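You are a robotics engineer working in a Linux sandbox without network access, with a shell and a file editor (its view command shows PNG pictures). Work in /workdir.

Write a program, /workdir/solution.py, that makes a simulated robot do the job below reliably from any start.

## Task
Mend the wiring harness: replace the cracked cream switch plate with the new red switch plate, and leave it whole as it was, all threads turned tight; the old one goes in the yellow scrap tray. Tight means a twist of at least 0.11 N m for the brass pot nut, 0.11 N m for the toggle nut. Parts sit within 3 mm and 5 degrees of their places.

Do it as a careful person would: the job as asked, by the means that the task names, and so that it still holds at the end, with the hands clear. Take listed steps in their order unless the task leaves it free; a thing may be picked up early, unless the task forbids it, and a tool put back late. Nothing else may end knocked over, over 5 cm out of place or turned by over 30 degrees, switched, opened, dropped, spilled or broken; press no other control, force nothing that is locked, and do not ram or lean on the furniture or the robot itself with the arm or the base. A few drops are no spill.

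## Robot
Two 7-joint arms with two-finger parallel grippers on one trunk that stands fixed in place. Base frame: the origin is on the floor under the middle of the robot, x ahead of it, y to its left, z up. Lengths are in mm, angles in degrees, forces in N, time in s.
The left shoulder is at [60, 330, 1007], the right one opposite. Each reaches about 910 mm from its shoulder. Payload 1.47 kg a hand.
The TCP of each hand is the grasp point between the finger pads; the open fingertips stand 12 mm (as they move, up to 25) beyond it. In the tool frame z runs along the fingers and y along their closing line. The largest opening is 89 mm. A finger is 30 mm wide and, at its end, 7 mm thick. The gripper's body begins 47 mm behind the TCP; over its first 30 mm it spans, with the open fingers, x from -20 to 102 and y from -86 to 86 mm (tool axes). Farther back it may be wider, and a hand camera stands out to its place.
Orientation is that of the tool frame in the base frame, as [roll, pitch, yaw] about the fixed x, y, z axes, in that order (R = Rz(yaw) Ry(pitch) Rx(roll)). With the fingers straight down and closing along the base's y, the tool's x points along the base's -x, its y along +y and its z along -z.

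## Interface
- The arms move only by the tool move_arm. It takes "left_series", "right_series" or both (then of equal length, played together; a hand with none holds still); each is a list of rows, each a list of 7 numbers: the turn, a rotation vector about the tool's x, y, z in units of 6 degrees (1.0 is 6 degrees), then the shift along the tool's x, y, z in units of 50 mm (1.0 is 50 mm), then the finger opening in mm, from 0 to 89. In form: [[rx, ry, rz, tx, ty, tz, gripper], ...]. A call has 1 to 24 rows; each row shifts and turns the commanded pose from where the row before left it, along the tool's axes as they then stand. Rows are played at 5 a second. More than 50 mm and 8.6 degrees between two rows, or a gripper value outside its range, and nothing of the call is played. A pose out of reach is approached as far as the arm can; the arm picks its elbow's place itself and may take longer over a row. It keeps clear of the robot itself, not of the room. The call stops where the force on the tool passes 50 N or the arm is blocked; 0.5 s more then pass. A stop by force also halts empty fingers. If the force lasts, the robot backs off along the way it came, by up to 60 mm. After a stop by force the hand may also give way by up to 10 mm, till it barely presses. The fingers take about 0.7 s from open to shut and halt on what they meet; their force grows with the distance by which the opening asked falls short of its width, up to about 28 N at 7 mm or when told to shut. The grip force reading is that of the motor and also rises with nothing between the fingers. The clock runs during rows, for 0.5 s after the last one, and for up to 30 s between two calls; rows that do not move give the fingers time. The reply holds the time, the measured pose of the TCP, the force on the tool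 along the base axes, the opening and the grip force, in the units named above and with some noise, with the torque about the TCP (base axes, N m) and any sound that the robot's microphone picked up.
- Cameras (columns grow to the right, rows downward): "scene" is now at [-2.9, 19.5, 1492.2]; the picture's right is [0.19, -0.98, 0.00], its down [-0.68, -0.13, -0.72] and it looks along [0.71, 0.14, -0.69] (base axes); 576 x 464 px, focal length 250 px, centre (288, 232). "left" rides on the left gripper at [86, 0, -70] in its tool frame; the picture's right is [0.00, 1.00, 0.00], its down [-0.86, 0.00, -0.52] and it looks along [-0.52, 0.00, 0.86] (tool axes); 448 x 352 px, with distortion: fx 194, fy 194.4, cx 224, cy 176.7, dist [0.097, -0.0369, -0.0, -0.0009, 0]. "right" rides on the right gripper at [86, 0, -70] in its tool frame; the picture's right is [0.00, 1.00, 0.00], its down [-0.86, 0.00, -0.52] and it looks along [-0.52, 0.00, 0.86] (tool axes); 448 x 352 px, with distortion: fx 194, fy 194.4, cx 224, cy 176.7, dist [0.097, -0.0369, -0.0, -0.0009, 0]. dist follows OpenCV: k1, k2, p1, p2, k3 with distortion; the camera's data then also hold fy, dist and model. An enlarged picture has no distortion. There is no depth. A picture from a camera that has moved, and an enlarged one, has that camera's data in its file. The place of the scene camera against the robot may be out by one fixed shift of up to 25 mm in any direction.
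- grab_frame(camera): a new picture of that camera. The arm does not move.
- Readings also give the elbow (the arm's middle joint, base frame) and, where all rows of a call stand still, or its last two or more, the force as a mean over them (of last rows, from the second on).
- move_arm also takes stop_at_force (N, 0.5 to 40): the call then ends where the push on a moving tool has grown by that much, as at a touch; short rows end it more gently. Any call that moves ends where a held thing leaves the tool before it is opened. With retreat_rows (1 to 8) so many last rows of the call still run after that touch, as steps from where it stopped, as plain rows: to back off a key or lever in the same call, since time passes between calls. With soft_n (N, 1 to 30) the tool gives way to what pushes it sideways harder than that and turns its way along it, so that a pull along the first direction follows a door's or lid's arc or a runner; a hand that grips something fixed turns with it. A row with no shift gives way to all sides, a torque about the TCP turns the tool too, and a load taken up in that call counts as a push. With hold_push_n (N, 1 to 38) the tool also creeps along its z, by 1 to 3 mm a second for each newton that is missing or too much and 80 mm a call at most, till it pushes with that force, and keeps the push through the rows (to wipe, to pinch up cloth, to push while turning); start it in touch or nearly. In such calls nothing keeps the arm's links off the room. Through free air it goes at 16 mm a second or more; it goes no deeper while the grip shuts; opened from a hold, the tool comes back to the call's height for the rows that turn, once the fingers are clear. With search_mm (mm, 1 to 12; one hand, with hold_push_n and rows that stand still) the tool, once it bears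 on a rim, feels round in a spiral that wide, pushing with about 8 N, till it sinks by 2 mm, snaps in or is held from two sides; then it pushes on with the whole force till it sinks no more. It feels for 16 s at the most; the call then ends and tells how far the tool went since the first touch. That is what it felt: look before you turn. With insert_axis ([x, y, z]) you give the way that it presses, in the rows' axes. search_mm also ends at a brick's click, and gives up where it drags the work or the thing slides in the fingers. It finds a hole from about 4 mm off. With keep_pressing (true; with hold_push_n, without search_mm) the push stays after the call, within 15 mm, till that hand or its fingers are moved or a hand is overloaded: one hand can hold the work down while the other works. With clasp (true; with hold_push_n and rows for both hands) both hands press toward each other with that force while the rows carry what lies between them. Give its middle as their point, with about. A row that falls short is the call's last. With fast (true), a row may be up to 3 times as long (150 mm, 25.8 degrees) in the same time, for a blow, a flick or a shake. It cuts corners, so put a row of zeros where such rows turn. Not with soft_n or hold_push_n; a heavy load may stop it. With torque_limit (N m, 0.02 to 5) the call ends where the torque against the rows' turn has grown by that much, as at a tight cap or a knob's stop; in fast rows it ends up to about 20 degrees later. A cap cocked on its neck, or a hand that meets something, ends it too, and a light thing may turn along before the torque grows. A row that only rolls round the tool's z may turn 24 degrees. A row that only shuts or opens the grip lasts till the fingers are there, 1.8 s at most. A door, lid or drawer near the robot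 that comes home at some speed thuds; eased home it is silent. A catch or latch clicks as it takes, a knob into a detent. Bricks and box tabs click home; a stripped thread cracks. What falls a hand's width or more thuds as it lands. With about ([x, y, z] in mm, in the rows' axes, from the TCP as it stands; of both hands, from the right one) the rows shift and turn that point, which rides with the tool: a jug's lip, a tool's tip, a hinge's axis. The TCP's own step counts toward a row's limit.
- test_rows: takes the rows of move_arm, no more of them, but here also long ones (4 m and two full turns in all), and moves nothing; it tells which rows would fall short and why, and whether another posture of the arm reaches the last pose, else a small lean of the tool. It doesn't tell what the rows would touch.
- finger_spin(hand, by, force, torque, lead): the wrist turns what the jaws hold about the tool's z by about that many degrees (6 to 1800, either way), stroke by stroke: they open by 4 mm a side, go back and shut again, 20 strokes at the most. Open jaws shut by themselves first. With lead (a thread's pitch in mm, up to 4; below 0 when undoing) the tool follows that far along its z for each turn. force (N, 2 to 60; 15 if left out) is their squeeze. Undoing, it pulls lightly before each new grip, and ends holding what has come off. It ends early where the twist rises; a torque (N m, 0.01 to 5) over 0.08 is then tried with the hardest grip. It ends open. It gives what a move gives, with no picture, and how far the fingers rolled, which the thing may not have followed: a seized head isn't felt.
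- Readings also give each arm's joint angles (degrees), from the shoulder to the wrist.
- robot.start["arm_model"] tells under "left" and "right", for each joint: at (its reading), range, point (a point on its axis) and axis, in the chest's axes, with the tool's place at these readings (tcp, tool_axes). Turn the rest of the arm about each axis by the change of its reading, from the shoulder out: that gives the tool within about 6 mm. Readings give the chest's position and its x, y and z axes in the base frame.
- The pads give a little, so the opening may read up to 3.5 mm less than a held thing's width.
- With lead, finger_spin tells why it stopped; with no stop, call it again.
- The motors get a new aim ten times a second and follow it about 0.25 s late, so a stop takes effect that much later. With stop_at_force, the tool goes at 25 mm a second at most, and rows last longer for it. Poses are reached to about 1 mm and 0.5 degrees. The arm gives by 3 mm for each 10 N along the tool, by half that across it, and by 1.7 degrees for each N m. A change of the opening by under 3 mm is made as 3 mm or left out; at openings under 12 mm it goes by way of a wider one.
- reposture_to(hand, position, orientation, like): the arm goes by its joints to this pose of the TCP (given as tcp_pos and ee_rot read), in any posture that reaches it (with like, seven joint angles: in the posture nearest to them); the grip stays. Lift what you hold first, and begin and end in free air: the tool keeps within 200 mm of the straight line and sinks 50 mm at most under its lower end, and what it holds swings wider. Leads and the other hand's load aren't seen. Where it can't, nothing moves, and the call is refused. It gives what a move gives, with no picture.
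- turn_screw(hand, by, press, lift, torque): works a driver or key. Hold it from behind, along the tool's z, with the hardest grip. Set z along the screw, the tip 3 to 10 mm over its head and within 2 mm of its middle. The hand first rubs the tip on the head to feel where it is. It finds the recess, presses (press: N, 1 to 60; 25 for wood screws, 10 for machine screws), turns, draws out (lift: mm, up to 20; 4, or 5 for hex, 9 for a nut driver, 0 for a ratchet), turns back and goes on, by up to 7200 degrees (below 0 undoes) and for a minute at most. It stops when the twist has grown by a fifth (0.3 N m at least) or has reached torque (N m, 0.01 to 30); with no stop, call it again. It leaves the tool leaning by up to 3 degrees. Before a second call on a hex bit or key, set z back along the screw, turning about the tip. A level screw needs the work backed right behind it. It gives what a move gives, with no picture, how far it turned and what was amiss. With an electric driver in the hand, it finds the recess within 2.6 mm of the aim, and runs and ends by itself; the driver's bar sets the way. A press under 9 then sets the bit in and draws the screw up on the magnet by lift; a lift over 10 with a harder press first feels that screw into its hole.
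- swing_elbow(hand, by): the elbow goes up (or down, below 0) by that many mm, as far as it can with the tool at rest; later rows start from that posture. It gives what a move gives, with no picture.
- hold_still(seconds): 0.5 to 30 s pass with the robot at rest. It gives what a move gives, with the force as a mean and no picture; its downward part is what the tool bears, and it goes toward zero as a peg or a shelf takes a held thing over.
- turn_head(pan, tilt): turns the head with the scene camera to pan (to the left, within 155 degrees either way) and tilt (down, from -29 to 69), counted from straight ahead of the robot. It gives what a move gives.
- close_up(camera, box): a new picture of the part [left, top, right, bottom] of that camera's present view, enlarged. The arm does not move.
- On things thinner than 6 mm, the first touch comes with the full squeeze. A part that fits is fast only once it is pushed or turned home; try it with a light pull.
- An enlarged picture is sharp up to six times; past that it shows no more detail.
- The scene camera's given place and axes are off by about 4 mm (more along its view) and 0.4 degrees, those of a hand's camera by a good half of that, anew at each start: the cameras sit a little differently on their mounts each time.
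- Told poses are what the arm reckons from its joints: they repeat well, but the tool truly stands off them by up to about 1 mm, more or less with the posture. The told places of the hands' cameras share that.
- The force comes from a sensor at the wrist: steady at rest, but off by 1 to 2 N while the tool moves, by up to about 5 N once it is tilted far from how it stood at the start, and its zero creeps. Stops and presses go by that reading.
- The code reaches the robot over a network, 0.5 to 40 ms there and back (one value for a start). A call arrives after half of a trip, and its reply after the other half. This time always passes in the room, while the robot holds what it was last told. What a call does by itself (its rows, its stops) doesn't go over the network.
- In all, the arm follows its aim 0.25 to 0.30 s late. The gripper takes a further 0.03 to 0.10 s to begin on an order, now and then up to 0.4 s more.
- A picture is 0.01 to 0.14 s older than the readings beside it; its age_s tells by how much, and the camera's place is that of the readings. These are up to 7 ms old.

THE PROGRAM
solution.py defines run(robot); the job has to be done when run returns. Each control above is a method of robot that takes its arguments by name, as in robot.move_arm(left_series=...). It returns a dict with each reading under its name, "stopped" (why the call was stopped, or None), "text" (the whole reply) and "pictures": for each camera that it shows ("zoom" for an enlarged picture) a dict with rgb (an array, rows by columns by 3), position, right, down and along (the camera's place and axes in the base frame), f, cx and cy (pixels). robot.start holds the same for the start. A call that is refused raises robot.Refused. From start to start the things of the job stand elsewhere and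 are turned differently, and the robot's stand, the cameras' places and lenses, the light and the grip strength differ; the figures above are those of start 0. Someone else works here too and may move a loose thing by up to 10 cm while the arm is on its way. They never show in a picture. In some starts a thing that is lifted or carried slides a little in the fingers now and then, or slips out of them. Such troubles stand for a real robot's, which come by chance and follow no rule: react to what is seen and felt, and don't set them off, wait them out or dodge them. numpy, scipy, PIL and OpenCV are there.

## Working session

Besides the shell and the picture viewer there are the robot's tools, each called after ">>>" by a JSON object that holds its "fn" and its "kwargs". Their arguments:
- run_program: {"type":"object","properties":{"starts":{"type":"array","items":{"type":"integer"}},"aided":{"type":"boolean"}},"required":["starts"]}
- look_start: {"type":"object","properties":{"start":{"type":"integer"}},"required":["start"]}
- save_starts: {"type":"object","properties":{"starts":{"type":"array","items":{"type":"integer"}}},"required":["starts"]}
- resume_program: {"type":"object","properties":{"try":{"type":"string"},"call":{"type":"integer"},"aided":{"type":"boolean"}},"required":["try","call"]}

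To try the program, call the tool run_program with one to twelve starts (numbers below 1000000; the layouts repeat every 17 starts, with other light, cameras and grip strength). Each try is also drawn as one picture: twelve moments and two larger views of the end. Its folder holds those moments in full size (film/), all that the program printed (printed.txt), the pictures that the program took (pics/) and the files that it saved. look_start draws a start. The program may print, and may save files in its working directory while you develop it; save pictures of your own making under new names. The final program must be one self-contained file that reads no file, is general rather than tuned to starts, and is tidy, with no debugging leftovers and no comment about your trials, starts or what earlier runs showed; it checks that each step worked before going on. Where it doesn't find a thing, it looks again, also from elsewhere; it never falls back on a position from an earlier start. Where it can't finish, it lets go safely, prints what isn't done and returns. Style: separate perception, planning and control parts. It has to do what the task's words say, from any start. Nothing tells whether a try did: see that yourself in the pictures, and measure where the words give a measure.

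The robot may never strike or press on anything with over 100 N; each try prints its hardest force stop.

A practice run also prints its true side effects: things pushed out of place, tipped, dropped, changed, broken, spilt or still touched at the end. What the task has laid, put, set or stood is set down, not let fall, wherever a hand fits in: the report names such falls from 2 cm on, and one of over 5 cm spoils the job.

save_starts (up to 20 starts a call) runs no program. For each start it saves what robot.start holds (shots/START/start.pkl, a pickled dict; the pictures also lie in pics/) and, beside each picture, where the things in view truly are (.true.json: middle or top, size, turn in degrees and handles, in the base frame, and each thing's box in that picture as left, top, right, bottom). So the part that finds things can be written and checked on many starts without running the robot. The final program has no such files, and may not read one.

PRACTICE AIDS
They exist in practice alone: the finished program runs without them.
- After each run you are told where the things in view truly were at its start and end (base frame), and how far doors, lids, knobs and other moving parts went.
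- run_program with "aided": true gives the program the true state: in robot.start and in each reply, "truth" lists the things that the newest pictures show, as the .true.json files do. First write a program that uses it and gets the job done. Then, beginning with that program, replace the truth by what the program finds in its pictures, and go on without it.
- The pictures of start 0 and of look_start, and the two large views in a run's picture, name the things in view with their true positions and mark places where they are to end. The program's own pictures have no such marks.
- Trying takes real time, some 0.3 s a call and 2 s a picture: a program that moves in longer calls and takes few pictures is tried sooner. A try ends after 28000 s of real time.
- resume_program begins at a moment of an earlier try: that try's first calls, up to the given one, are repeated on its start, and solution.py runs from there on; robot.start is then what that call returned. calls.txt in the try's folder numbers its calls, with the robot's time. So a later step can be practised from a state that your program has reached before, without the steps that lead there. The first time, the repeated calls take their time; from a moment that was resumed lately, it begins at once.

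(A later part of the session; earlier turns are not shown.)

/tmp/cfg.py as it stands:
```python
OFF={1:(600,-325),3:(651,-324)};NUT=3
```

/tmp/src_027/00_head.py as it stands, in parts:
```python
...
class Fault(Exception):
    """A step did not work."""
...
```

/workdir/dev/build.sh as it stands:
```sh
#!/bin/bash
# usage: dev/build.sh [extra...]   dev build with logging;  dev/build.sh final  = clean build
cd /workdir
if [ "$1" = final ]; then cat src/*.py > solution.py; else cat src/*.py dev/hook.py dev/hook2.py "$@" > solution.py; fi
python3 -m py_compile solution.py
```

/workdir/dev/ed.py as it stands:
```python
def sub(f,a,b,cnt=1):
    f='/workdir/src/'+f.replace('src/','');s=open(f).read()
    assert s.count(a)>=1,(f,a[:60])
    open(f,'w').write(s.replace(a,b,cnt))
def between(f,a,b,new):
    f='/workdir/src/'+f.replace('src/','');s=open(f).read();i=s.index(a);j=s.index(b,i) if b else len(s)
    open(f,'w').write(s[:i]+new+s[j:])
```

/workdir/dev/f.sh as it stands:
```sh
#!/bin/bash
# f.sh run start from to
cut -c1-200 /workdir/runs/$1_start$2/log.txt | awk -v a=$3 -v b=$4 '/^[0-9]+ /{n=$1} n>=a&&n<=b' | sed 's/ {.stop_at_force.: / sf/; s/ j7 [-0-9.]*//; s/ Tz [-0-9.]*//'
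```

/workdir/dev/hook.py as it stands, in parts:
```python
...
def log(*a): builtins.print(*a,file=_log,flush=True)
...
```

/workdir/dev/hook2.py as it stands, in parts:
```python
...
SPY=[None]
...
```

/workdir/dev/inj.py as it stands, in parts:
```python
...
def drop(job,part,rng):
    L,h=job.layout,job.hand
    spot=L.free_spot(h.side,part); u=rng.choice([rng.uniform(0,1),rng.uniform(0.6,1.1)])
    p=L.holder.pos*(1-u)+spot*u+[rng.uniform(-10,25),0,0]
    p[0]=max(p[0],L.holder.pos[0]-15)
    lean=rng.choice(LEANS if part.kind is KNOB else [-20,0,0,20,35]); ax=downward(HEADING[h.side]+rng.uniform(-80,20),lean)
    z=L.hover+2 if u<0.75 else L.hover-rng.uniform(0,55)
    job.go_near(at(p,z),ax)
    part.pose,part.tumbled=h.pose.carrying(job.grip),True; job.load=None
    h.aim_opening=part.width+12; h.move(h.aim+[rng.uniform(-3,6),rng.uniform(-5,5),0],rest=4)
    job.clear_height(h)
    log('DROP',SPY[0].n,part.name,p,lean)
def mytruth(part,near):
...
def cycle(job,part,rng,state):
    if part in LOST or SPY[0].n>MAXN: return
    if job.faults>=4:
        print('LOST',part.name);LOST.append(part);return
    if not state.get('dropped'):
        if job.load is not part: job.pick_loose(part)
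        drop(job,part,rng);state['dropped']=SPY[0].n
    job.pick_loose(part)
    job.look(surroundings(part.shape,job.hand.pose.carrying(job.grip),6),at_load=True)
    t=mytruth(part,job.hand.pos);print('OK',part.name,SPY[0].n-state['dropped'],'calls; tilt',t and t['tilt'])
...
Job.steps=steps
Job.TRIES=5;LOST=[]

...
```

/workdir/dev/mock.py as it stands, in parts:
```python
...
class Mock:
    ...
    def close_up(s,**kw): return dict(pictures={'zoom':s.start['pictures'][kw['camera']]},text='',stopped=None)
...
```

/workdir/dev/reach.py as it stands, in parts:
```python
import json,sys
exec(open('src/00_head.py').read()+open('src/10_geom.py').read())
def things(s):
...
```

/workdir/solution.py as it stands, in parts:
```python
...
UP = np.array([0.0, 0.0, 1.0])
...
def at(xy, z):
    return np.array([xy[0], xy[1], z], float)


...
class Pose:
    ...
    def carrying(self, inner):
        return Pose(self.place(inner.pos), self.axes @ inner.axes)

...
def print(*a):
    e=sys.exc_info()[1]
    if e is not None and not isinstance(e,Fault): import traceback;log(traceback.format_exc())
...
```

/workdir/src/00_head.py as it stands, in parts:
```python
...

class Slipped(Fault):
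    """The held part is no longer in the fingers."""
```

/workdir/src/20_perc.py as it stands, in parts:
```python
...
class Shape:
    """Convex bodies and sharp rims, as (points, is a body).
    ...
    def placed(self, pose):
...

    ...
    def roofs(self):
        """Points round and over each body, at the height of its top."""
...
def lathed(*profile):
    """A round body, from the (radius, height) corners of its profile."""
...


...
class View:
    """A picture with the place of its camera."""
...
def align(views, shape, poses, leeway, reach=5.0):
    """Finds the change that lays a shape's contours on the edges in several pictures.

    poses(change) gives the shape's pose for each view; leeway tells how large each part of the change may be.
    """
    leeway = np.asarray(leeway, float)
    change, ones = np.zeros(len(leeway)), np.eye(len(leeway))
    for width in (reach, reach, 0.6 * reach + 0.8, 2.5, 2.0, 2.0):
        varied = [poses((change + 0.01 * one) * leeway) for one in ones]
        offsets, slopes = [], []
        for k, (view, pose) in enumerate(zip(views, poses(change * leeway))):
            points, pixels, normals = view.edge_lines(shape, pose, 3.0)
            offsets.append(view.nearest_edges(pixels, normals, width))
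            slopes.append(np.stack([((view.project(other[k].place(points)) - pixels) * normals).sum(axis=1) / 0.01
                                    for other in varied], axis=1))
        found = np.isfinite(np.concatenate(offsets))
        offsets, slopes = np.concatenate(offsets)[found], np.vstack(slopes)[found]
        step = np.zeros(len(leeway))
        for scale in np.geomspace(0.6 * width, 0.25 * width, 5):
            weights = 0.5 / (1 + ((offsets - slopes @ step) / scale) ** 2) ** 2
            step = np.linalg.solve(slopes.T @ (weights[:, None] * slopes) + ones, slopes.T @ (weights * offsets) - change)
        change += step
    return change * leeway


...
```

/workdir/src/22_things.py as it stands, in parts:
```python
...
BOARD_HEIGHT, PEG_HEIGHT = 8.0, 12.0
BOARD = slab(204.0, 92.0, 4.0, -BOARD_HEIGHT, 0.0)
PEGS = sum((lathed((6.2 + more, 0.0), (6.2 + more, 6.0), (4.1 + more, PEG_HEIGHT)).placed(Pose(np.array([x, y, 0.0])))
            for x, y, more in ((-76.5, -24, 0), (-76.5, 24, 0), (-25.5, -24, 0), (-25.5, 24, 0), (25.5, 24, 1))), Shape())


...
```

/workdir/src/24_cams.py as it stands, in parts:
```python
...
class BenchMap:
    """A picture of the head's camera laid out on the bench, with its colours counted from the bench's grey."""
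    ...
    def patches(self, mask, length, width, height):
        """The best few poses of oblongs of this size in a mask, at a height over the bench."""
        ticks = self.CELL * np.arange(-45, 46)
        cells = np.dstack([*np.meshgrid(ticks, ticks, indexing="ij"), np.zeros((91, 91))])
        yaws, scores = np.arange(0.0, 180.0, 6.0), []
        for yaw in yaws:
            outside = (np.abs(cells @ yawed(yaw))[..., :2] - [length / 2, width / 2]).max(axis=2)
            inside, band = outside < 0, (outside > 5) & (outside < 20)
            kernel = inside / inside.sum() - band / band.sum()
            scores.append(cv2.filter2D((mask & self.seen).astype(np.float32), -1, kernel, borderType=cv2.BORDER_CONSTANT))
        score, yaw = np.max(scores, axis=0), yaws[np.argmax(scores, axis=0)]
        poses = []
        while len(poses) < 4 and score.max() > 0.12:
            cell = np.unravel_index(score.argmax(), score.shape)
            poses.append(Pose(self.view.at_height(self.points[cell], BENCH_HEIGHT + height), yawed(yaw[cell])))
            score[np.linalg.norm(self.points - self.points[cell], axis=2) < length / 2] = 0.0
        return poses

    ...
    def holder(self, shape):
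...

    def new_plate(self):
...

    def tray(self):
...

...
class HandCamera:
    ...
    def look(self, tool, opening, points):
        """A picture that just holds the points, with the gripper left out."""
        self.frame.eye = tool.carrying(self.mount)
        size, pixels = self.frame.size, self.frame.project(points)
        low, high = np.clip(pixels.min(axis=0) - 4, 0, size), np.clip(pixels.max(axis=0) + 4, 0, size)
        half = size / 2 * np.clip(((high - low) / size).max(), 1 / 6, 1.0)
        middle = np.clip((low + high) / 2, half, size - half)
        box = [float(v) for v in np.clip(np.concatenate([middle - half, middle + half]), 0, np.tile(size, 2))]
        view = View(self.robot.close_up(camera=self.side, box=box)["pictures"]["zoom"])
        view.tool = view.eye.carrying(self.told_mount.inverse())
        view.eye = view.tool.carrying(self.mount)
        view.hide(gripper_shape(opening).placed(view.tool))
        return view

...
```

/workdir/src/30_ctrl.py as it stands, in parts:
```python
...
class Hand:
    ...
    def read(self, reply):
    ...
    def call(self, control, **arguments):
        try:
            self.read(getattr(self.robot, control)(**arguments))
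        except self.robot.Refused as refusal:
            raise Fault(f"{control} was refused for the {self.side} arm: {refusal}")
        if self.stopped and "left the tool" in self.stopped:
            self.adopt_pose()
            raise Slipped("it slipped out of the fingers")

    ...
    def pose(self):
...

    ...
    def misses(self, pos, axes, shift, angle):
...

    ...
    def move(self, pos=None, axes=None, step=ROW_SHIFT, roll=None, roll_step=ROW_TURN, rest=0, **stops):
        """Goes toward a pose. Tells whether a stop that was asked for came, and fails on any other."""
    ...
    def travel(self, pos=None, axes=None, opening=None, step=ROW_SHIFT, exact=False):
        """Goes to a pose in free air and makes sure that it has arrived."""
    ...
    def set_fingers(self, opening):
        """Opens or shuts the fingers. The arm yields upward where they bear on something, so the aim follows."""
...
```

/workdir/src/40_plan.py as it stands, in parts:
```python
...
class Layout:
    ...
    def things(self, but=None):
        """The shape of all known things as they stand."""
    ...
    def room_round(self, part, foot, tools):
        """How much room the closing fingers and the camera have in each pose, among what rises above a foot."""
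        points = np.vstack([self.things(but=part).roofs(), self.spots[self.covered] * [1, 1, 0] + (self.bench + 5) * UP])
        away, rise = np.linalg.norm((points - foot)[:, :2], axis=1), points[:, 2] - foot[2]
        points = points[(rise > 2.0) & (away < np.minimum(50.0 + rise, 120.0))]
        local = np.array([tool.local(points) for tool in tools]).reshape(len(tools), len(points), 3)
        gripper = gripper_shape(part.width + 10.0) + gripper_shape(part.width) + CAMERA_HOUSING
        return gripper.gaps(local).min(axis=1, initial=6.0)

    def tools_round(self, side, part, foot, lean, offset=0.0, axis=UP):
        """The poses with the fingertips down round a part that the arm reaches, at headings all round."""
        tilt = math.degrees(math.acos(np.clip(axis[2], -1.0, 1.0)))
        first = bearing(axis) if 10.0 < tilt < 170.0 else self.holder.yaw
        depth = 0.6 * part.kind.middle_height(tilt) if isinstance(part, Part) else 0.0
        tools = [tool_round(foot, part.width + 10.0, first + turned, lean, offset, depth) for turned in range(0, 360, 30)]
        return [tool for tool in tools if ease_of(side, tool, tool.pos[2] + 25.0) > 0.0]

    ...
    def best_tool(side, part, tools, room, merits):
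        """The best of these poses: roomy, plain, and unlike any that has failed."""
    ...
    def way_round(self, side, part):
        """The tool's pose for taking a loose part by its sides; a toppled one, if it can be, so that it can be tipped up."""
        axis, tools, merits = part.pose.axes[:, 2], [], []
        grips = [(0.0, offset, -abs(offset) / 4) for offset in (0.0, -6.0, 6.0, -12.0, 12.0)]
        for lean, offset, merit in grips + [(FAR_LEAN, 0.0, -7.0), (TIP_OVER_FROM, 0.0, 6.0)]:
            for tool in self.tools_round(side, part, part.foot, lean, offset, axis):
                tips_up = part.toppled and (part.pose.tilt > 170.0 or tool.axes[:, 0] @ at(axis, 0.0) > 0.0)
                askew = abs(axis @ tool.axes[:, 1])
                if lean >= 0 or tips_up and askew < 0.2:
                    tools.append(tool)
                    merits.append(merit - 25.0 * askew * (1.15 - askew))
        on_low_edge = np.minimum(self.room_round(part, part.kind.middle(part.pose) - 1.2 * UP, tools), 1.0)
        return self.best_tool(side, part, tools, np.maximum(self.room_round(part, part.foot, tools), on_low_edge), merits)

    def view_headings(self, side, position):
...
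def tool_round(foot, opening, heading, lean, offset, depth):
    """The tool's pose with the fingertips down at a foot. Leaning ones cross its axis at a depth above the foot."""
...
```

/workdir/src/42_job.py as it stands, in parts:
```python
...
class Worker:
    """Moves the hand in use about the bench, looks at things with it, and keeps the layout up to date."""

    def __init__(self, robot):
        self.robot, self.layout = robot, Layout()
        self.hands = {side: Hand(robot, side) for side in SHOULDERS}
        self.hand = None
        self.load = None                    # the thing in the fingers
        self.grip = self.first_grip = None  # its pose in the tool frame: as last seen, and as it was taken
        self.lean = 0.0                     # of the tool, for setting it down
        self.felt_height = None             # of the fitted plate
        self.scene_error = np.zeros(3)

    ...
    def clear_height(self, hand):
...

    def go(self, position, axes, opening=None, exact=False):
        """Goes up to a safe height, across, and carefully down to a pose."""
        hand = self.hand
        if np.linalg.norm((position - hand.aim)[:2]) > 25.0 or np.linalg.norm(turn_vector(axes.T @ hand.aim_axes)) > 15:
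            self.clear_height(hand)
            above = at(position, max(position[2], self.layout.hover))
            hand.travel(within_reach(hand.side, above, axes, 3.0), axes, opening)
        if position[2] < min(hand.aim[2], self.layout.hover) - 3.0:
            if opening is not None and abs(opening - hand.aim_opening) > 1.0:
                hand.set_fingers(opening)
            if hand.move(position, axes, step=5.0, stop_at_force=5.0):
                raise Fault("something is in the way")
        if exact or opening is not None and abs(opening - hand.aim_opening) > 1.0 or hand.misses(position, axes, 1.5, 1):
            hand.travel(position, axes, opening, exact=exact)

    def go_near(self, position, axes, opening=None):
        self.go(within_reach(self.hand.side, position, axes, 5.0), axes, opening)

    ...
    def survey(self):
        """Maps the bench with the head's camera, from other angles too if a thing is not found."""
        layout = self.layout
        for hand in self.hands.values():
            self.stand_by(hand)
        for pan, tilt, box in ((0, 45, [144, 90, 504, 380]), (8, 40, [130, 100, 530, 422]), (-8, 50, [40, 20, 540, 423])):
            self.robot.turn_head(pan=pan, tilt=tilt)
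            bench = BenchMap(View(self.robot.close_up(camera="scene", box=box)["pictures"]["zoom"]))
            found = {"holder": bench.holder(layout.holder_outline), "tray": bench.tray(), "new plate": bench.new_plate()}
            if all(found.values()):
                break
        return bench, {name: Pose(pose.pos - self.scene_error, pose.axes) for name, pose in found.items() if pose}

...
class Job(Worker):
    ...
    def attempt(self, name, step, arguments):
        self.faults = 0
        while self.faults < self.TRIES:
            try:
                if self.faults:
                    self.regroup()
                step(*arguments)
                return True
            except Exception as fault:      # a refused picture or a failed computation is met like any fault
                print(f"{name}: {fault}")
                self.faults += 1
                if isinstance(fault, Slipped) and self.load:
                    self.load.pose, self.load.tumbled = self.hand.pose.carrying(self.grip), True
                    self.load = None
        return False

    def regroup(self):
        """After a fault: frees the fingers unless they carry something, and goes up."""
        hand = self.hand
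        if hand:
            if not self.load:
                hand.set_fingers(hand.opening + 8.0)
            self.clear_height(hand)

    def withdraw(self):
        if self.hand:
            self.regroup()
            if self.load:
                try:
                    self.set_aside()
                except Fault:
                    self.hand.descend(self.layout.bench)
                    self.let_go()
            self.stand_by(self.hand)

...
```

```bash
cd /workdir; python3 - <<'E'
import sys; sys.path.insert(0,'dev')
from ed import *
sub('00_head.py','''

class Slipped(Fault):
    """The held part is no longer in the fingers."""
''','')
sub('30_ctrl.py','raise Slipped("it slipped','raise Fault("it slipped')
sub('42_job.py','''                if isinstance(fault, Slipped) and self.load:
                    self.load.pose, self.load.tumbled = self.hand.pose.carrying(self.grip), True
                    self.load = None
''','')
between('42_job.py','    def regroup(self):','    def withdraw','''    def regroup(self):
        """After a fault: frees the fingers unless they still carry something, and goes up."""
        hand, load = self.hand, self.load
        if load and hand.set_fingers(0.0) < load.width / 2:
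            load.pose, load.tumbled = hand.pose.carrying(self.grip), True
            self.load = None
        if hand:
            if not self.load:
                hand.set_fingers(hand.opening + 8.0)
            self.clear_height(hand)

''')
sub('20_perc.py','''            step = np.linalg.solve(slopes.T @ (weights[:, None] * slopes) + ones, slopes.T @ (weights * offsets) - change)
''','''            weighted = slopes.T * weights
            step = np.linalg.solve(weighted @ slopes + ones, weighted @ offsets - change)
''')
sub('22_things.py','''PEGS = sum((lathed((6.2 + more, 0.0), (6.2 + more, 6.0), (4.1 + more, PEG_HEIGHT)).placed(Pose(np.array([x, y, 0.0])))
            for x, y, more in ((-76.5, -24, 0), (-76.5, 24, 0), (-25.5, -24, 0), (-25.5, 24, 0), (25.5, 24, 1))), Shape())
''','''PEG_PLACES = ((-76.5, -24, 6.2), (-76.5, 24, 6.2), (-25.5, -24, 6.2), (-25.5, 24, 6.2), (25.5, 24, 7.2))
PEGS = sum((lathed((radius, 0.0), (radius, 6.0), (radius - 2.1, PEG_HEIGHT)).placed(Pose(at((x, y), 0.0)))
            for x, y, radius in PEG_PLACES), Shape())
''')
sub('24_cams.py','''        yaws, scores = np.arange(0.0, 180.0, 6.0), []
''','''        yaws, scores, image = np.arange(0.0, 180.0, 6.0), [], (mask & self.seen).astype(np.float32)
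''')
sub('24_cams.py','cv2.filter2D((mask & self.seen).astype(np.float32), -1,','cv2.filter2D(image, -1,')
sub('40_plan.py','''        points = np.vstack([self.things(but=part).roofs(), self.spots[self.covered] * [1, 1, 0] + (self.bench + 5) * UP])
''','''        unknown = self.spots[self.covered] * [1, 1, 0] + (self.bench + 5) * UP
        points = np.vstack([self.things(but=part).roofs(), unknown])
''')
sub('40_plan.py','''        tools = [tool_round(foot, part.width + 10.0, first + turned, lean, offset, depth) for turned in range(0, 360, 30)]
''','''        headings = first + np.arange(0.0, 360.0, 30.0)
        tools = [tool_round(foot, part.width + 10.0, heading, lean, offset, depth) for heading in headings]
''')
sub('40_plan.py','''"""The tool's pose for taking a loose part by its sides; a toppled one, if it can be, so that it can be tipped up."""''','''"""The tool's pose for taking a loose part by its sides; a toppled one, by choice, ready to be tipped up."""''')
sub('40_plan.py','''        return self.best_tool(side, part, tools, np.maximum(self.room_round(part, part.foot, tools), on_low_edge), merits)
''','''        room = np.maximum(self.room_round(part, part.foot, tools), on_low_edge)
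        return self.best_tool(side, part, tools, room, merits)
''')
between('42_job.py','        if position[2] < min(hand.aim[2], self.layout.hover) - 3.0:','    def go_near','''        other_opening = lambda: opening is not None and abs(opening - hand.aim_opening) > 1.0
        if position[2] < min(hand.aim[2], self.layout.hover) - 3.0:
            if other_opening():
                hand.set_fingers(opening)
            if hand.move(position, axes, step=5.0, stop_at_force=5.0):
                raise Fault("something is in the way")
        if exact or other_opening() or hand.misses(position, axes, 1.5, 1.0):
            hand.travel(position, axes, opening, exact=exact)

''')
sub('42_job.py','''        for pan, tilt, box in ((0, 45, [144, 90, 504, 380]), (8, 40, [130, 100, 530, 422]), (-8, 50, [40, 20, 540, 423])):
            self.robot.turn_head(pan=pan, tilt=tilt)
            bench = BenchMap(View(self.robot.close_up(camera="scene", box=box)["pictures"]["zoom"]))
            found = {"holder": bench.holder(layout.holder_outline), "tray": bench.tray(), "new plate": bench.new_plate()}
''','''        for pan, tilt, window in self.HEAD_VIEWS:
            self.robot.turn_head(pan=pan, tilt=tilt)
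            bench = BenchMap(View(self.robot.close_up(camera="scene", box=window)["pictures"]["zoom"]))
            found = {"holder": bench.holder(layout.holder_outline),
                     "tray": bench.tray(),
                     "new plate": bench.new_plate()}
''')
sub('42_job.py','''keeps the layout up to date."""
''','''keeps the layout up to date."""

    HEAD_VIEWS = ((0, 45, [144, 90, 504, 380]), (8, 40, [130, 100, 530, 422]), (-8, 50, [40, 20, 540, 423]))
''')
sub('24_cams.py','''        box = [float(v) for v in np.clip(np.concatenate([middle - half, middle + half]), 0, np.tile(size, 2))]
        view = View(self.robot.close_up(camera=self.side, box=box)''','''        window = [float(v) for v in np.clip(np.concatenate([middle - half, middle + half]), 0, np.tile(size, 2))]
        view = View(self.robot.close_up(camera=self.side, box=window)''')
E
dev/build.sh final; awk 'length>120{print FILENAME": "FNR": "length}' src/*.py
cat > dev/lint.py <<'E'
import ast,re,collections,builtins,sys
src=open('/workdir/solution.py').read();t=ast.parse(src)
defs=set()
for n in ast.walk(t):
    if isinstance(n,(ast.FunctionDef,ast.ClassDef)): defs.add(n.name)
for n in t.body+[m for c in t.body if isinstance(c,ast.ClassDef) for m in c.body]:
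    if isinstance(n,ast.Assign):
        for x in ast.walk(n):
            if isinstance(x,ast.Name) and isinstance(x.ctx,ast.Store): defs.add(x.id)
use=collections.Counter()
for n in ast.walk(t):
    if isinstance(n,ast.Name) and isinstance(n.ctx,ast.Load): use[n.id]+=1
    if isinstance(n,ast.Attribute) and isinstance(n.ctx,ast.Load): use[n.attr]+=1
    if isinstance(n,ast.Attribute) and isinstance(n.ctx,ast.Store): defs.add(n.attr)
print('unused',[d for d in defs if not use[d] and not d.startswith('__')])
g={};exec(src,g)
for f in ast.walk(t):
    if isinstance(f,ast.FunctionDef):
        st={x.id for x in ast.walk(f) if isinstance(x,ast.Name) and isinstance(x.ctx,ast.Store)}|{a.arg for x in ast.walk(f) if isinstance(x,ast.arguments) for a in x.args+[v for v in (x.vararg,x.kwarg) if v]}|{x.name for x in ast.walk(f) if isinstance(x,(ast.FunctionDef,ast.ExceptHandler))}
        ld={x.id for x in ast.walk(f) if isinstance(x,ast.Name) and isinstance(x.ctx,ast.Load)}
        u=[v for v in ld if v not in st and v not in g and not hasattr(builtins,v)];w=[v for v in st if v not in ld and v not in('_','self',f.name,None)]
        if u or w: print(f.name,f.lineno,'undefined',u,'unused',w)
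E
python3 dev/lint.py
```

```text
unused []
move 843 undefined ['ROW_TURN', 'ROW_SHIFT'] unused []
travel 865 undefined ['ROW_SHIFT'] unused []
rise 888 undefined ['ROW_SHIFT'] unused []
roll_by 931 undefined ['ROW_ROLL'] unused []
unknowns 671 undefined ['level', 'shift'] unused []
poses 674 undefined ['unknowns', 'views'] unused []
```

```bash
cd /workdir; python3 - <<'E'
s=open('dev/inj.py').read()
s=s.replace("    part.pose,part.tumbled=h.pose.carrying(job.grip),True; job.load=None\n","")
s=s.replace("    job.clear_height(h)\n    log('DROP'","    log('DROP'")
s=s.replace("drop(job,part,rng);state['dropped']=SPY[0].n","drop(job,part,rng);state['dropped']=SPY[0].n;raise Fault('(drop)')")
s=s.replace("job.faults>=4","job.faults>=6").replace("Job.TRIES=5","Job.TRIES=7")
s=s.replace("p[0]=max(p[0],L.holder.pos[0]-15)","p[0]=max(p[0],L.holder.pos[0]+5)")
open('dev/inj.py','w').write(s)
E
echo 'SEED="b";PARTS=[1,3,6,4];CYCLES={"knob":2,"nut":2,"washer":3};LEANS=[-20,0,30,45,45];MAXN=600' > /tmp/cfg.py; dev/build.sh /tmp/cfg.py dev/inj.py
```

```text
(no output)
```

>>> {"fn": "run_program", "kwargs": {"starts": [1,4,9,12], "aided": true}}

```text
start 1: the program ran to its end; ended at 994 s after 583 calls; force stops 0; side effects: none; picture: runs/038_start1/film.png
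truly, at the start (base frame, mm): new red switch plate middle [553.0, -14.0, 916.0], turned -85.0 degrees; black dress washer middle [440.0, -10.0, 946.0], turned -90.0 degrees; black dress washer middle [440.0, -64.0, 946.0], turned -90.0 degrees; brass pot nut middle [440.0, -10.0, 951.0], turned -90.0 degrees; dome knob middle [440.0, -10.0, 964.0], turned -90.0 degrees; brass pot nut middle [440.0, -64.0, 951.0], turned -90.0 degrees; dome knob middle [440.0, -64.0, 964.0], turned -90.0 degrees; toggle nut middle [440.0, 46.0, 947.0], turned -90.0 degrees; cracked cream switch plate middle [440.0, -10.0, 943.0], turned -90.0 degrees; scrap top [529.0, 167.0, 904.0], turned -83.0 degrees; yellow scrap tray middle [529.0, 167.0, 912.0], turned -83.0 degrees; harness holder middle [440.0, -10.0, 935.0], turned -90.0 degrees; peg board middle [502.0, -188.0, 910.0], turned -90.0 degrees; plate rest middle [579.0, -12.0, 907.0], turned -85.0 degrees; dull control plate middle [690.0, 80.0, 901.0], turned -95.0 degrees
truly, at the end (base frame, mm): new red switch plate middle [553.0, -14.0, 916.0], turned -85.0 degrees; black dress washer middle [543.0, -324.0, 902.0], turned 164.0 degrees; black dress washer middle [440.0, -64.0, 946.0], turned -90.0 degrees; brass pot nut middle [489.0, -324.0, 902.0], turned 156.0 degrees; dome knob middle [441.0, -323.0, 909.0], turned -106.0 degrees; brass pot nut middle [440.0, -64.0, 951.0], turned -90.0 degrees; dome knob middle [440.0, -64.0, 964.0], turned -90.0 degrees; toggle nut middle [441.0, -374.0, 903.0], turned -52.0 degrees; cracked cream switch plate middle [440.0, -10.0, 943.0], turned -90.0 degrees; scrap top [529.0, 167.0, 904.0], turned -83.0 degrees; peg board middle [502.0, -188.0, 910.0], turned -90.0 degrees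; yellow scrap tray middle [529.0, 167.0, 912.0], turned -83.0 degrees
truly, parts that move: cleaner start key slides from 0 (shut) to 2 (open) mm: -0 at the start, -0 to -0 on the way, -0 at the end
50 cycle: (drop)
95 OK knob 45 calls; tilt 0
100 cycle: (drop)
145 OK knob 45 calls; tilt 0
236 cycle: (drop)
258 OK brass pot nut 22 calls; tilt 1
263 cycle: (drop)
285 OK brass pot nut 22 calls; tilt 0
328 cycle: (drop)
350 OK washer 22 calls; tilt 3
354 cycle: (drop)
400 OK washer 46 calls; tilt 1
404 cycle: (drop)
442 OK washer 38 calls; tilt 0
526 cycle: (drop)
545 OK toggle nut 19 calls; tilt 2
550 cycle: (drop)
572 OK toggle nut 22 calls; tilt 0
583 Done.
clock 993.6

start 4: the program ran to its end; ended at 1261 s after 623 calls; force stops 0; side effects: none; picture: runs/038_start4/film.png
truly, at the start (base frame, mm): new red switch plate middle [590.0, -75.0, 916.0], turned -78.0 degrees; black dress washer middle [490.0, -60.0, 946.0], turned -90.0 degrees; black dress washer middle [490.0, -114.0, 946.0], turned -90.0 degrees; dome knob middle [490.0, -60.0, 964.0], turned -90.0 degrees; dome knob middle [490.0, -114.0, 964.0], turned -90.0 degrees; toggle nut middle [490.0, -4.0, 947.0], turned -90.0 degrees; cracked cream switch plate middle [490.0, -60.0, 943.0], turned -90.0 degrees; scrap top [536.0, 127.0, 904.0], turned -77.0 degrees; yellow scrap tray middle [536.0, 127.0, 912.0], turned -77.0 degrees; harness holder middle [490.0, -60.0, 935.0], turned -90.0 degrees; peg board middle [552.0, -238.0, 910.0], turned -90.0 degrees; plate rest middle [616.0, -69.0, 907.0], turned -78.0 degrees
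truly, at the end (base frame, mm): new red switch plate middle [590.0, -75.0, 916.0], turned -78.0 degrees; black dress washer middle [521.0, -119.0, 923.0], turned -118.0 degrees; black dress washer middle [490.0, -114.0, 946.0], turned -90.0 degrees; brass pot nut middle [543.0, -375.0, 902.0], turned -156.0 degrees; dome knob middle [495.0, -375.0, 909.0], turned -152.0 degrees; dome knob middle [490.0, -114.0, 964.0], turned -90.0 degrees; toggle nut middle [490.0, -4.0, 947.0], turned -90.0 degrees; cracked cream switch plate middle [490.0, -60.0, 943.0], turned -90.0 degrees; scrap top [536.0, 127.0, 904.0], turned -77.0 degrees; peg board middle [552.0, -238.0, 910.0], turned -90.0 degrees; yellow scrap tray middle [536.0, 127.0, 912.0], turned -77.0 degrees
truly, parts that move: buffing wheel turns from 0 (shut) to 360 (open) degrees: 0 at the start, 0 to 0 on the way, 0 at the end; cleaner start key slides from 0 (shut) to 2 (open) mm: -0 at the start, -0 to -0 on the way, -0 at the end
49 cycle: (drop)
119 OK knob 70 calls; tilt 0
122 cycle: it slipped out of the fingers
145 cycle: (drop)
183 OK knob 38 calls; tilt 1
274 cycle: (drop)
296 OK brass pot nut 22 calls; tilt 180
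300 cycle: (drop)
372 OK brass pot nut 72 calls; tilt 179
414 cycle: (drop)
456 cycle: the washer is not to be found
496 cycle: the washer is not to be found
537 cycle: the washer is not to be found
578 cycle: the washer is not to be found
619 cycle: the washer is not to be found
623 Done.
clock 1260.6

start 9: the program ran to its end; ended at 1214 s after 633 calls; force stops 0; side effects: none; picture: runs/038_start9/film.png
truly, at the start (base frame, mm): new red switch plate middle [726.0, -8.0, 916.0], turned -94.0 degrees; black dress washer middle [640.0, -10.0, 946.0], turned -90.0 degrees; black dress washer middle [640.0, -64.0, 946.0], turned -90.0 degrees; dome knob middle [640.0, -10.0, 964.0], turned -90.0 degrees; dome knob middle [640.0, -64.0, 964.0], turned -90.0 degrees; toggle nut middle [640.0, 46.0, 947.0], turned -90.0 degrees; cracked cream switch plate middle [640.0, -10.0, 943.0], turned -90.0 degrees; scrap top [683.0, 174.0, 904.0], turned -84.0 degrees; harness holder middle [640.0, -10.0, 935.0], turned -90.0 degrees; yellow scrap tray middle [683.0, 174.0, 912.0], turned -84.0 degrees; peg board middle [702.0, -188.0, 910.0], turned -90.0 degrees
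truly, at the end (base frame, mm): new red switch plate middle [737.0, -6.0, 916.0], turned -99.0 degrees; black dress washer middle [648.0, -322.0, 902.0], turned 85.0 degrees; dome knob middle [696.0, 3.0, 913.0], turned -79.0 degrees; dome knob middle [640.0, -64.0, 964.0], turned -90.0 degrees; toggle nut middle [578.0, -76.0, 903.0], turned 107.0 degrees; cracked cream switch plate middle [640.0, -10.0, 943.0], turned -90.0 degrees; scrap top [683.0, 174.0, 904.0], turned -84.0 degrees
truly, parts that move: buffing wheel turns from 0 (shut) to 360 (open) degrees: 0 at the start, 0 to 0 on the way, 0 at the end
48 cycle: (drop)
95 cycle: it slipped out of the fingers
96 cycle: it slipped out of the fingers
142 OK knob 94 calls; tilt 0
146 cycle: (drop)
169 cycle: the fingers do not get down round the knob
183 cycle: the fingers do not get down round the knob
197 cycle: the fingers do not get down round the knob
211 cycle: the fingers do not get down round the knob
225 cycle: the fingers do not get down round the knob
228 LOST knob
305 cycle: (drop)
318 cycle: the fingers do not get down round the brass pot nut
332 cycle: the fingers do not get down round the brass pot nut
346 cycle: the fingers do not get down round the brass pot nut
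360 cycle: the fingers do not get down round the brass pot nut
374 cycle: the fingers do not get down round the brass pot nut
377 LOST brass pot nut
412 cycle: (drop)
504 OK washer 92 calls; tilt 177
509 cycle: (drop)
531 OK washer 22 calls; tilt 176
535 cycle: (drop)
555 OK washer 20 calls; tilt 176
633 Done.
clock 1213.9

start 12: the program ran to its end; ended at 1045 s after 605 calls; force stops 0; side effects: none; picture: runs/038_start12/film.png
truly, at the start (base frame, mm): new red switch plate middle [652.0, -17.0, 916.0], turned -77.0 degrees; black dress washer middle [540.0, -10.0, 946.0], turned -90.0 degrees; black dress washer middle [540.0, -64.0, 946.0], turned -90.0 degrees; dome knob middle [540.0, -10.0, 964.0], turned -90.0 degrees; dome knob middle [540.0, -64.0, 964.0], turned -90.0 degrees; toggle nut middle [540.0, 46.0, 947.0], turned -90.0 degrees; cracked cream switch plate middle [540.0, -10.0, 943.0], turned -90.0 degrees; scrap top [624.0, 157.0, 904.0], turned -91.0 degrees; harness holder middle [540.0, -10.0, 935.0], turned -90.0 degrees; peg board middle [602.0, -188.0, 910.0], turned -90.0 degrees; yellow scrap tray middle [624.0, 157.0, 912.0], turned -91.0 degrees; plate rest middle [677.0, -12.0, 907.0], turned -77.0 degrees
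truly, at the end (base frame, mm): new red switch plate middle [652.0, -17.0, 916.0], turned -77.0 degrees; black dress washer middle [648.0, -337.0, 902.0], turned -93.0 degrees; black dress washer middle [540.0, -64.0, 946.0], turned -90.0 degrees; brass pot nut middle [594.0, -336.0, 902.0], turned -173.0 degrees; dome knob middle [545.0, -336.0, 909.0], turned 24.0 degrees; dome knob middle [540.0, -64.0, 964.0], turned -90.0 degrees; toggle nut middle [545.0, -388.0, 903.0], turned 34.0 degrees; cracked cream switch plate middle [540.0, -10.0, 943.0], turned -90.0 degrees; scrap top [624.0, 157.0, 904.0], turned -91.0 degrees
truly, parts that move: buffing wheel turns from 0 (shut) to 360 (open) degrees: 0 at the start, 0 to 0 on the way, 0 at the end; cleaner lid turns from 0 (shut) to 105 (open) degrees: -0 at the start, -0 to -0 on the way, -0 at the end
50 cycle: (drop)
95 OK knob 45 calls; tilt 0
99 cycle: (drop)
149 cycle: it slipped out of the fingers
169 OK knob 70 calls; tilt 0
255 cycle: (drop)
275 cycle: it slipped out of the fingers
297 OK brass pot nut 42 calls; tilt 1
301 cycle: (drop)
321 OK brass pot nut 20 calls; tilt 179
367 cycle: (drop)
389 OK washer 22 calls; tilt 7
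394 cycle: (drop)
416 OK washer 22 calls; tilt 6
421 cycle: (drop)
444 OK washer 23 calls; tilt 6
529 cycle: (drop)
567 OK toggle nut 38 calls; tilt 1
572 cycle: (drop)
594 OK toggle nut 22 calls; tilt 1
605 Done.
clock 1045.0
```

```bash
cd /workdir; dev/f.sh 038 9 84 99 | cut -c1-190; echo ------; dev/f.sh 038 4 118 124 | cut -c1-190;  echo -----; dev/f.sh 038 12 145 151 | cut -c1-190; echo ----; dev/f.sh 038 12 271 277 | cut -c1-190
```

```text
84 r11  t152 [649.8, -323.8, 1006.8] [-179.9, 0.0, -47.4] F [0.1, 0.1, 0.0] op 88.4 0.1
85 pic right
  LOC 85 knob [ 648.68 -324.38  908.42] tilt 90 dir -90 q0.76
86 r9  t157 [648.3, -334.9, 1006.5] [179.8, 19.8, -90.1] F [0.2, 0.0, 0.0] op 29.1 0.1
87 r9 sf5.0} t159 [648.5, -333.8, 963.7] [179.8, 19.9, -90.0] F [-0.2, -0.2, 0.3] op 29.1 0.0
88 r2  t160 [648.4, -334.2, 964.2] [179.8, 19.8, -90.0] F [-0.2, -0.3, 0.3] op 29.1 0.1
89 r reposture_to  t161 [648.4, -334.2, 964.1] [179.8, 19.8, -90.0] F [-0.3, -0.4, 0.2] op 29.1 0.1
90 r12 sf3.0} t164 [648.8, -335.0, 931.1] [179.8, 19.9, -90.0] F [-0.4, -0.4, -0.2] op 29.1 0.0
91 r7 sf2.0} t165 [649.1, -335.1, 928.2] [179.8, 19.8, -90.0] F [-0.5, -0.3, 0.5] op 29.1 0.0
     >> stopped in row 5 (right hand): touch
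92 r1  t166 [649.2, -335.1, 929.3] [179.8, 19.8, -90.0] F [-0.2, -0.1, 0.1] op 29.1 0.0
93 r1  t167 [649.3, -335.2, 929.5] [179.8, 19.8, -90.0] F [-0.2, -0.4, 0.6] op 18.4 27.4
     TRUTH domkno[649,-324,909]/180/90
94 r6 sf8.0} t168 [649.0, -334.9, 941.6] [179.8, 19.8, -90.0] F [-0.4, -0.4, -0.3] op 18.4 27.0
     TRUTH domkno[649,-324,921]/180/90
95 r4 sf8.0} t170 [648.7, -335.0, 959.3] [179.8, 19.8, -90.0] F [0.0, 0.0, -0.3] op 0.0 20.6
     >> stopped in row 4 (right hand): the held thing left the tool
     TRUTH domkno[656,-328,909]/-153/89
PRINT 95 cycle: it slipped out of the fingers
96 r1  t171 [648.6, -335.1, 959.1] [179.8, 19.8, -90.0] F [-0.1, 0.0, -0.3] op 0.0 20.4
     >> stopped in row 1 (right hand): the held thing left the tool
     TRUTH domkno[657,-328,909]/-153/90
PRINT 96 cycle: it slipped out of the fingers
97 r1  t172 [648.6, -335.1, 959.1] [179.8, 19.8, -90.0] F [0.1, 0.0, -0.5] op 0.0 20.9
98 r1  t172 [648.6, -335.1, 959.1] [179.8, 19.8, -90.0] F [0.1, -0.3, -0.4] op 8.0 0.1
99 r3  t174 [648.2, -334.7, 989.1] [179.8, 19.8, -90.0] F [-0.3, 0.0, -0.3] op 8.0 0.1
------
118 r4 sf8.0} t205 [495.4, -376.7, 956.0] [-179.9, 0.2, 89.9] F [0.0, 0.3, -0.3] op 18.4 26.0
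     TRUTH domkno[495,-377,939]/-163/0
119 pic right
  SEE look held_pose [ 0.52 -0.87 25.84] yaw -180.0 [0.03 0.6  0.  ] q0.79
PRINT 119 OK knob 70 calls; tilt 0
STEP 119 cycle
120 r3  t206 [493.9, -376.9, 986.1] [-179.9, 0.1, 89.9] F [-0.1, 0.1, -0.6] op 18.4 26.1
     TRUTH domkno[494,-377,969]/-163/0
121 r2  t207 [494.3, -376.9, 1007.1] [-179.9, 0.1, 89.9] F [-0.1, 0.1, 0.0] op 18.4 26.6
     TRUTH domkno[494,-377,990]/-163/0
122 r10  t210 [514.7, -285.1, 1009.1] [179.8, 19.9, 43.8] F [0.5, -0.2, -0.1] op 0.0 21.3
     >> stopped in row 10 (right hand): the held thing left the tool
     TRUTH domkno[521,-349,909]/171/0
PRINT 122 cycle: it slipped out of the fingers
123 r1  t210 [514.7, -285.1, 1009.2] [179.9, 19.9, 43.8] F [0.5, -0.2, -0.3] op 0.0 21.4
124 r1  t211 [514.7, -285.1, 1009.1] [179.9, 19.9, 43.8] F [0.4, -0.2, -0.4] op 8.0 0.0
-----
145 r6 sf8.0} t253 [557.5, -339.4, 942.1] [179.8, 20.0, -0.3] F [0.0, -0.6, -1.6] op 18.5 27.1
     TRUTH domkno[546,-339,921]/-90/90
146 r4 sf8.0} t254 [557.5, -339.6, 959.2] [179.8, 20.0, -0.3] F [0.2, -0.1, -1.4] op 18.5 28.3
     TRUTH domkno[546,-339,939]/-90/90
147 r3  t255 [557.4, -339.6, 989.1] [179.8, 20.1, -0.3] F [0.3, -0.5, -1.4] op 18.5 27.7
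     TRUTH domkno[546,-339,969]/-90/90
148 r2  t256 [558.1, -339.5, 1007.1] [179.8, 20.0, -0.3] F [0.2, -0.5, -1.5] op 18.5 27.4
     TRUTH domkno[546,-339,986]/-90/90
149 r20  t260 [546.7, -350.0, 1006.8] [-169.4, -39.1, 77.1] F [0.0, 0.0, -1.7] op 0.0 22.9
     >> stopped in row 18 (right hand): the held thing left the tool
     TRUTH domkno[493,-405,909]/25/0
PRINT 149 cycle: it slipped out of the fingers
150 r1  t261 [546.6, -350.0, 1006.8] [-169.3, -39.1, 76.9] F [0.2, -0.2, -1.6] op 0.0 23.0
151 r1  t262 [546.6, -350.0, 1006.8] [-169.3, -39.1, 76.9] F [0.2, -0.2, -1.8] op 7.9 0.0
----
271 r12 sf3.0} t473 [584.0, -285.3, 928.4] [179.8, 0.2, 89.9] F [0.0, -0.3, 0.1] op 26.4 0.1
272 r7 sf2.0} t474 [583.2, -285.3, 925.0] [179.9, 0.1, 90.0] F [-0.7, -0.5, 0.4] op 26.7 0.9
     >> stopped in row 6 (right hand): touch
273 r1  t475 [583.3, -285.4, 926.0] [179.8, 0.2, 90.0] F [-0.2, -0.3, -0.4] op 26.4 0.0
274 r1  t476 [583.3, -285.4, 926.0] [179.8, 0.2, 89.9] F [0.0, -0.4, -0.3] op 15.8 28.2
     TRUTH potnut[583,-284,903]/-110/1
275 r6 sf8.0} t478 [584.0, -285.3, 938.1] [179.8, 0.2, 89.9] F [-0.2, -0.3, -0.2] op 0.0 22.3
     >> stopped in row 6 (right hand): the held thing left the tool
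     TRUTH potnut[584,-284,902]/-111/0
PRINT 275 cycle: it slipped out of the fingers
276 r1  t479 [583.9, -285.3, 938.0] [179.8, 0.2, 89.9] F [-0.1, -0.4, -0.5] op 0.0 22.5
277 r1  t480 [583.9, -285.3, 938.0] [179.8, 0.2, 89.9] F [-0.4, -0.4, -0.2] op 7.9 0.1
```

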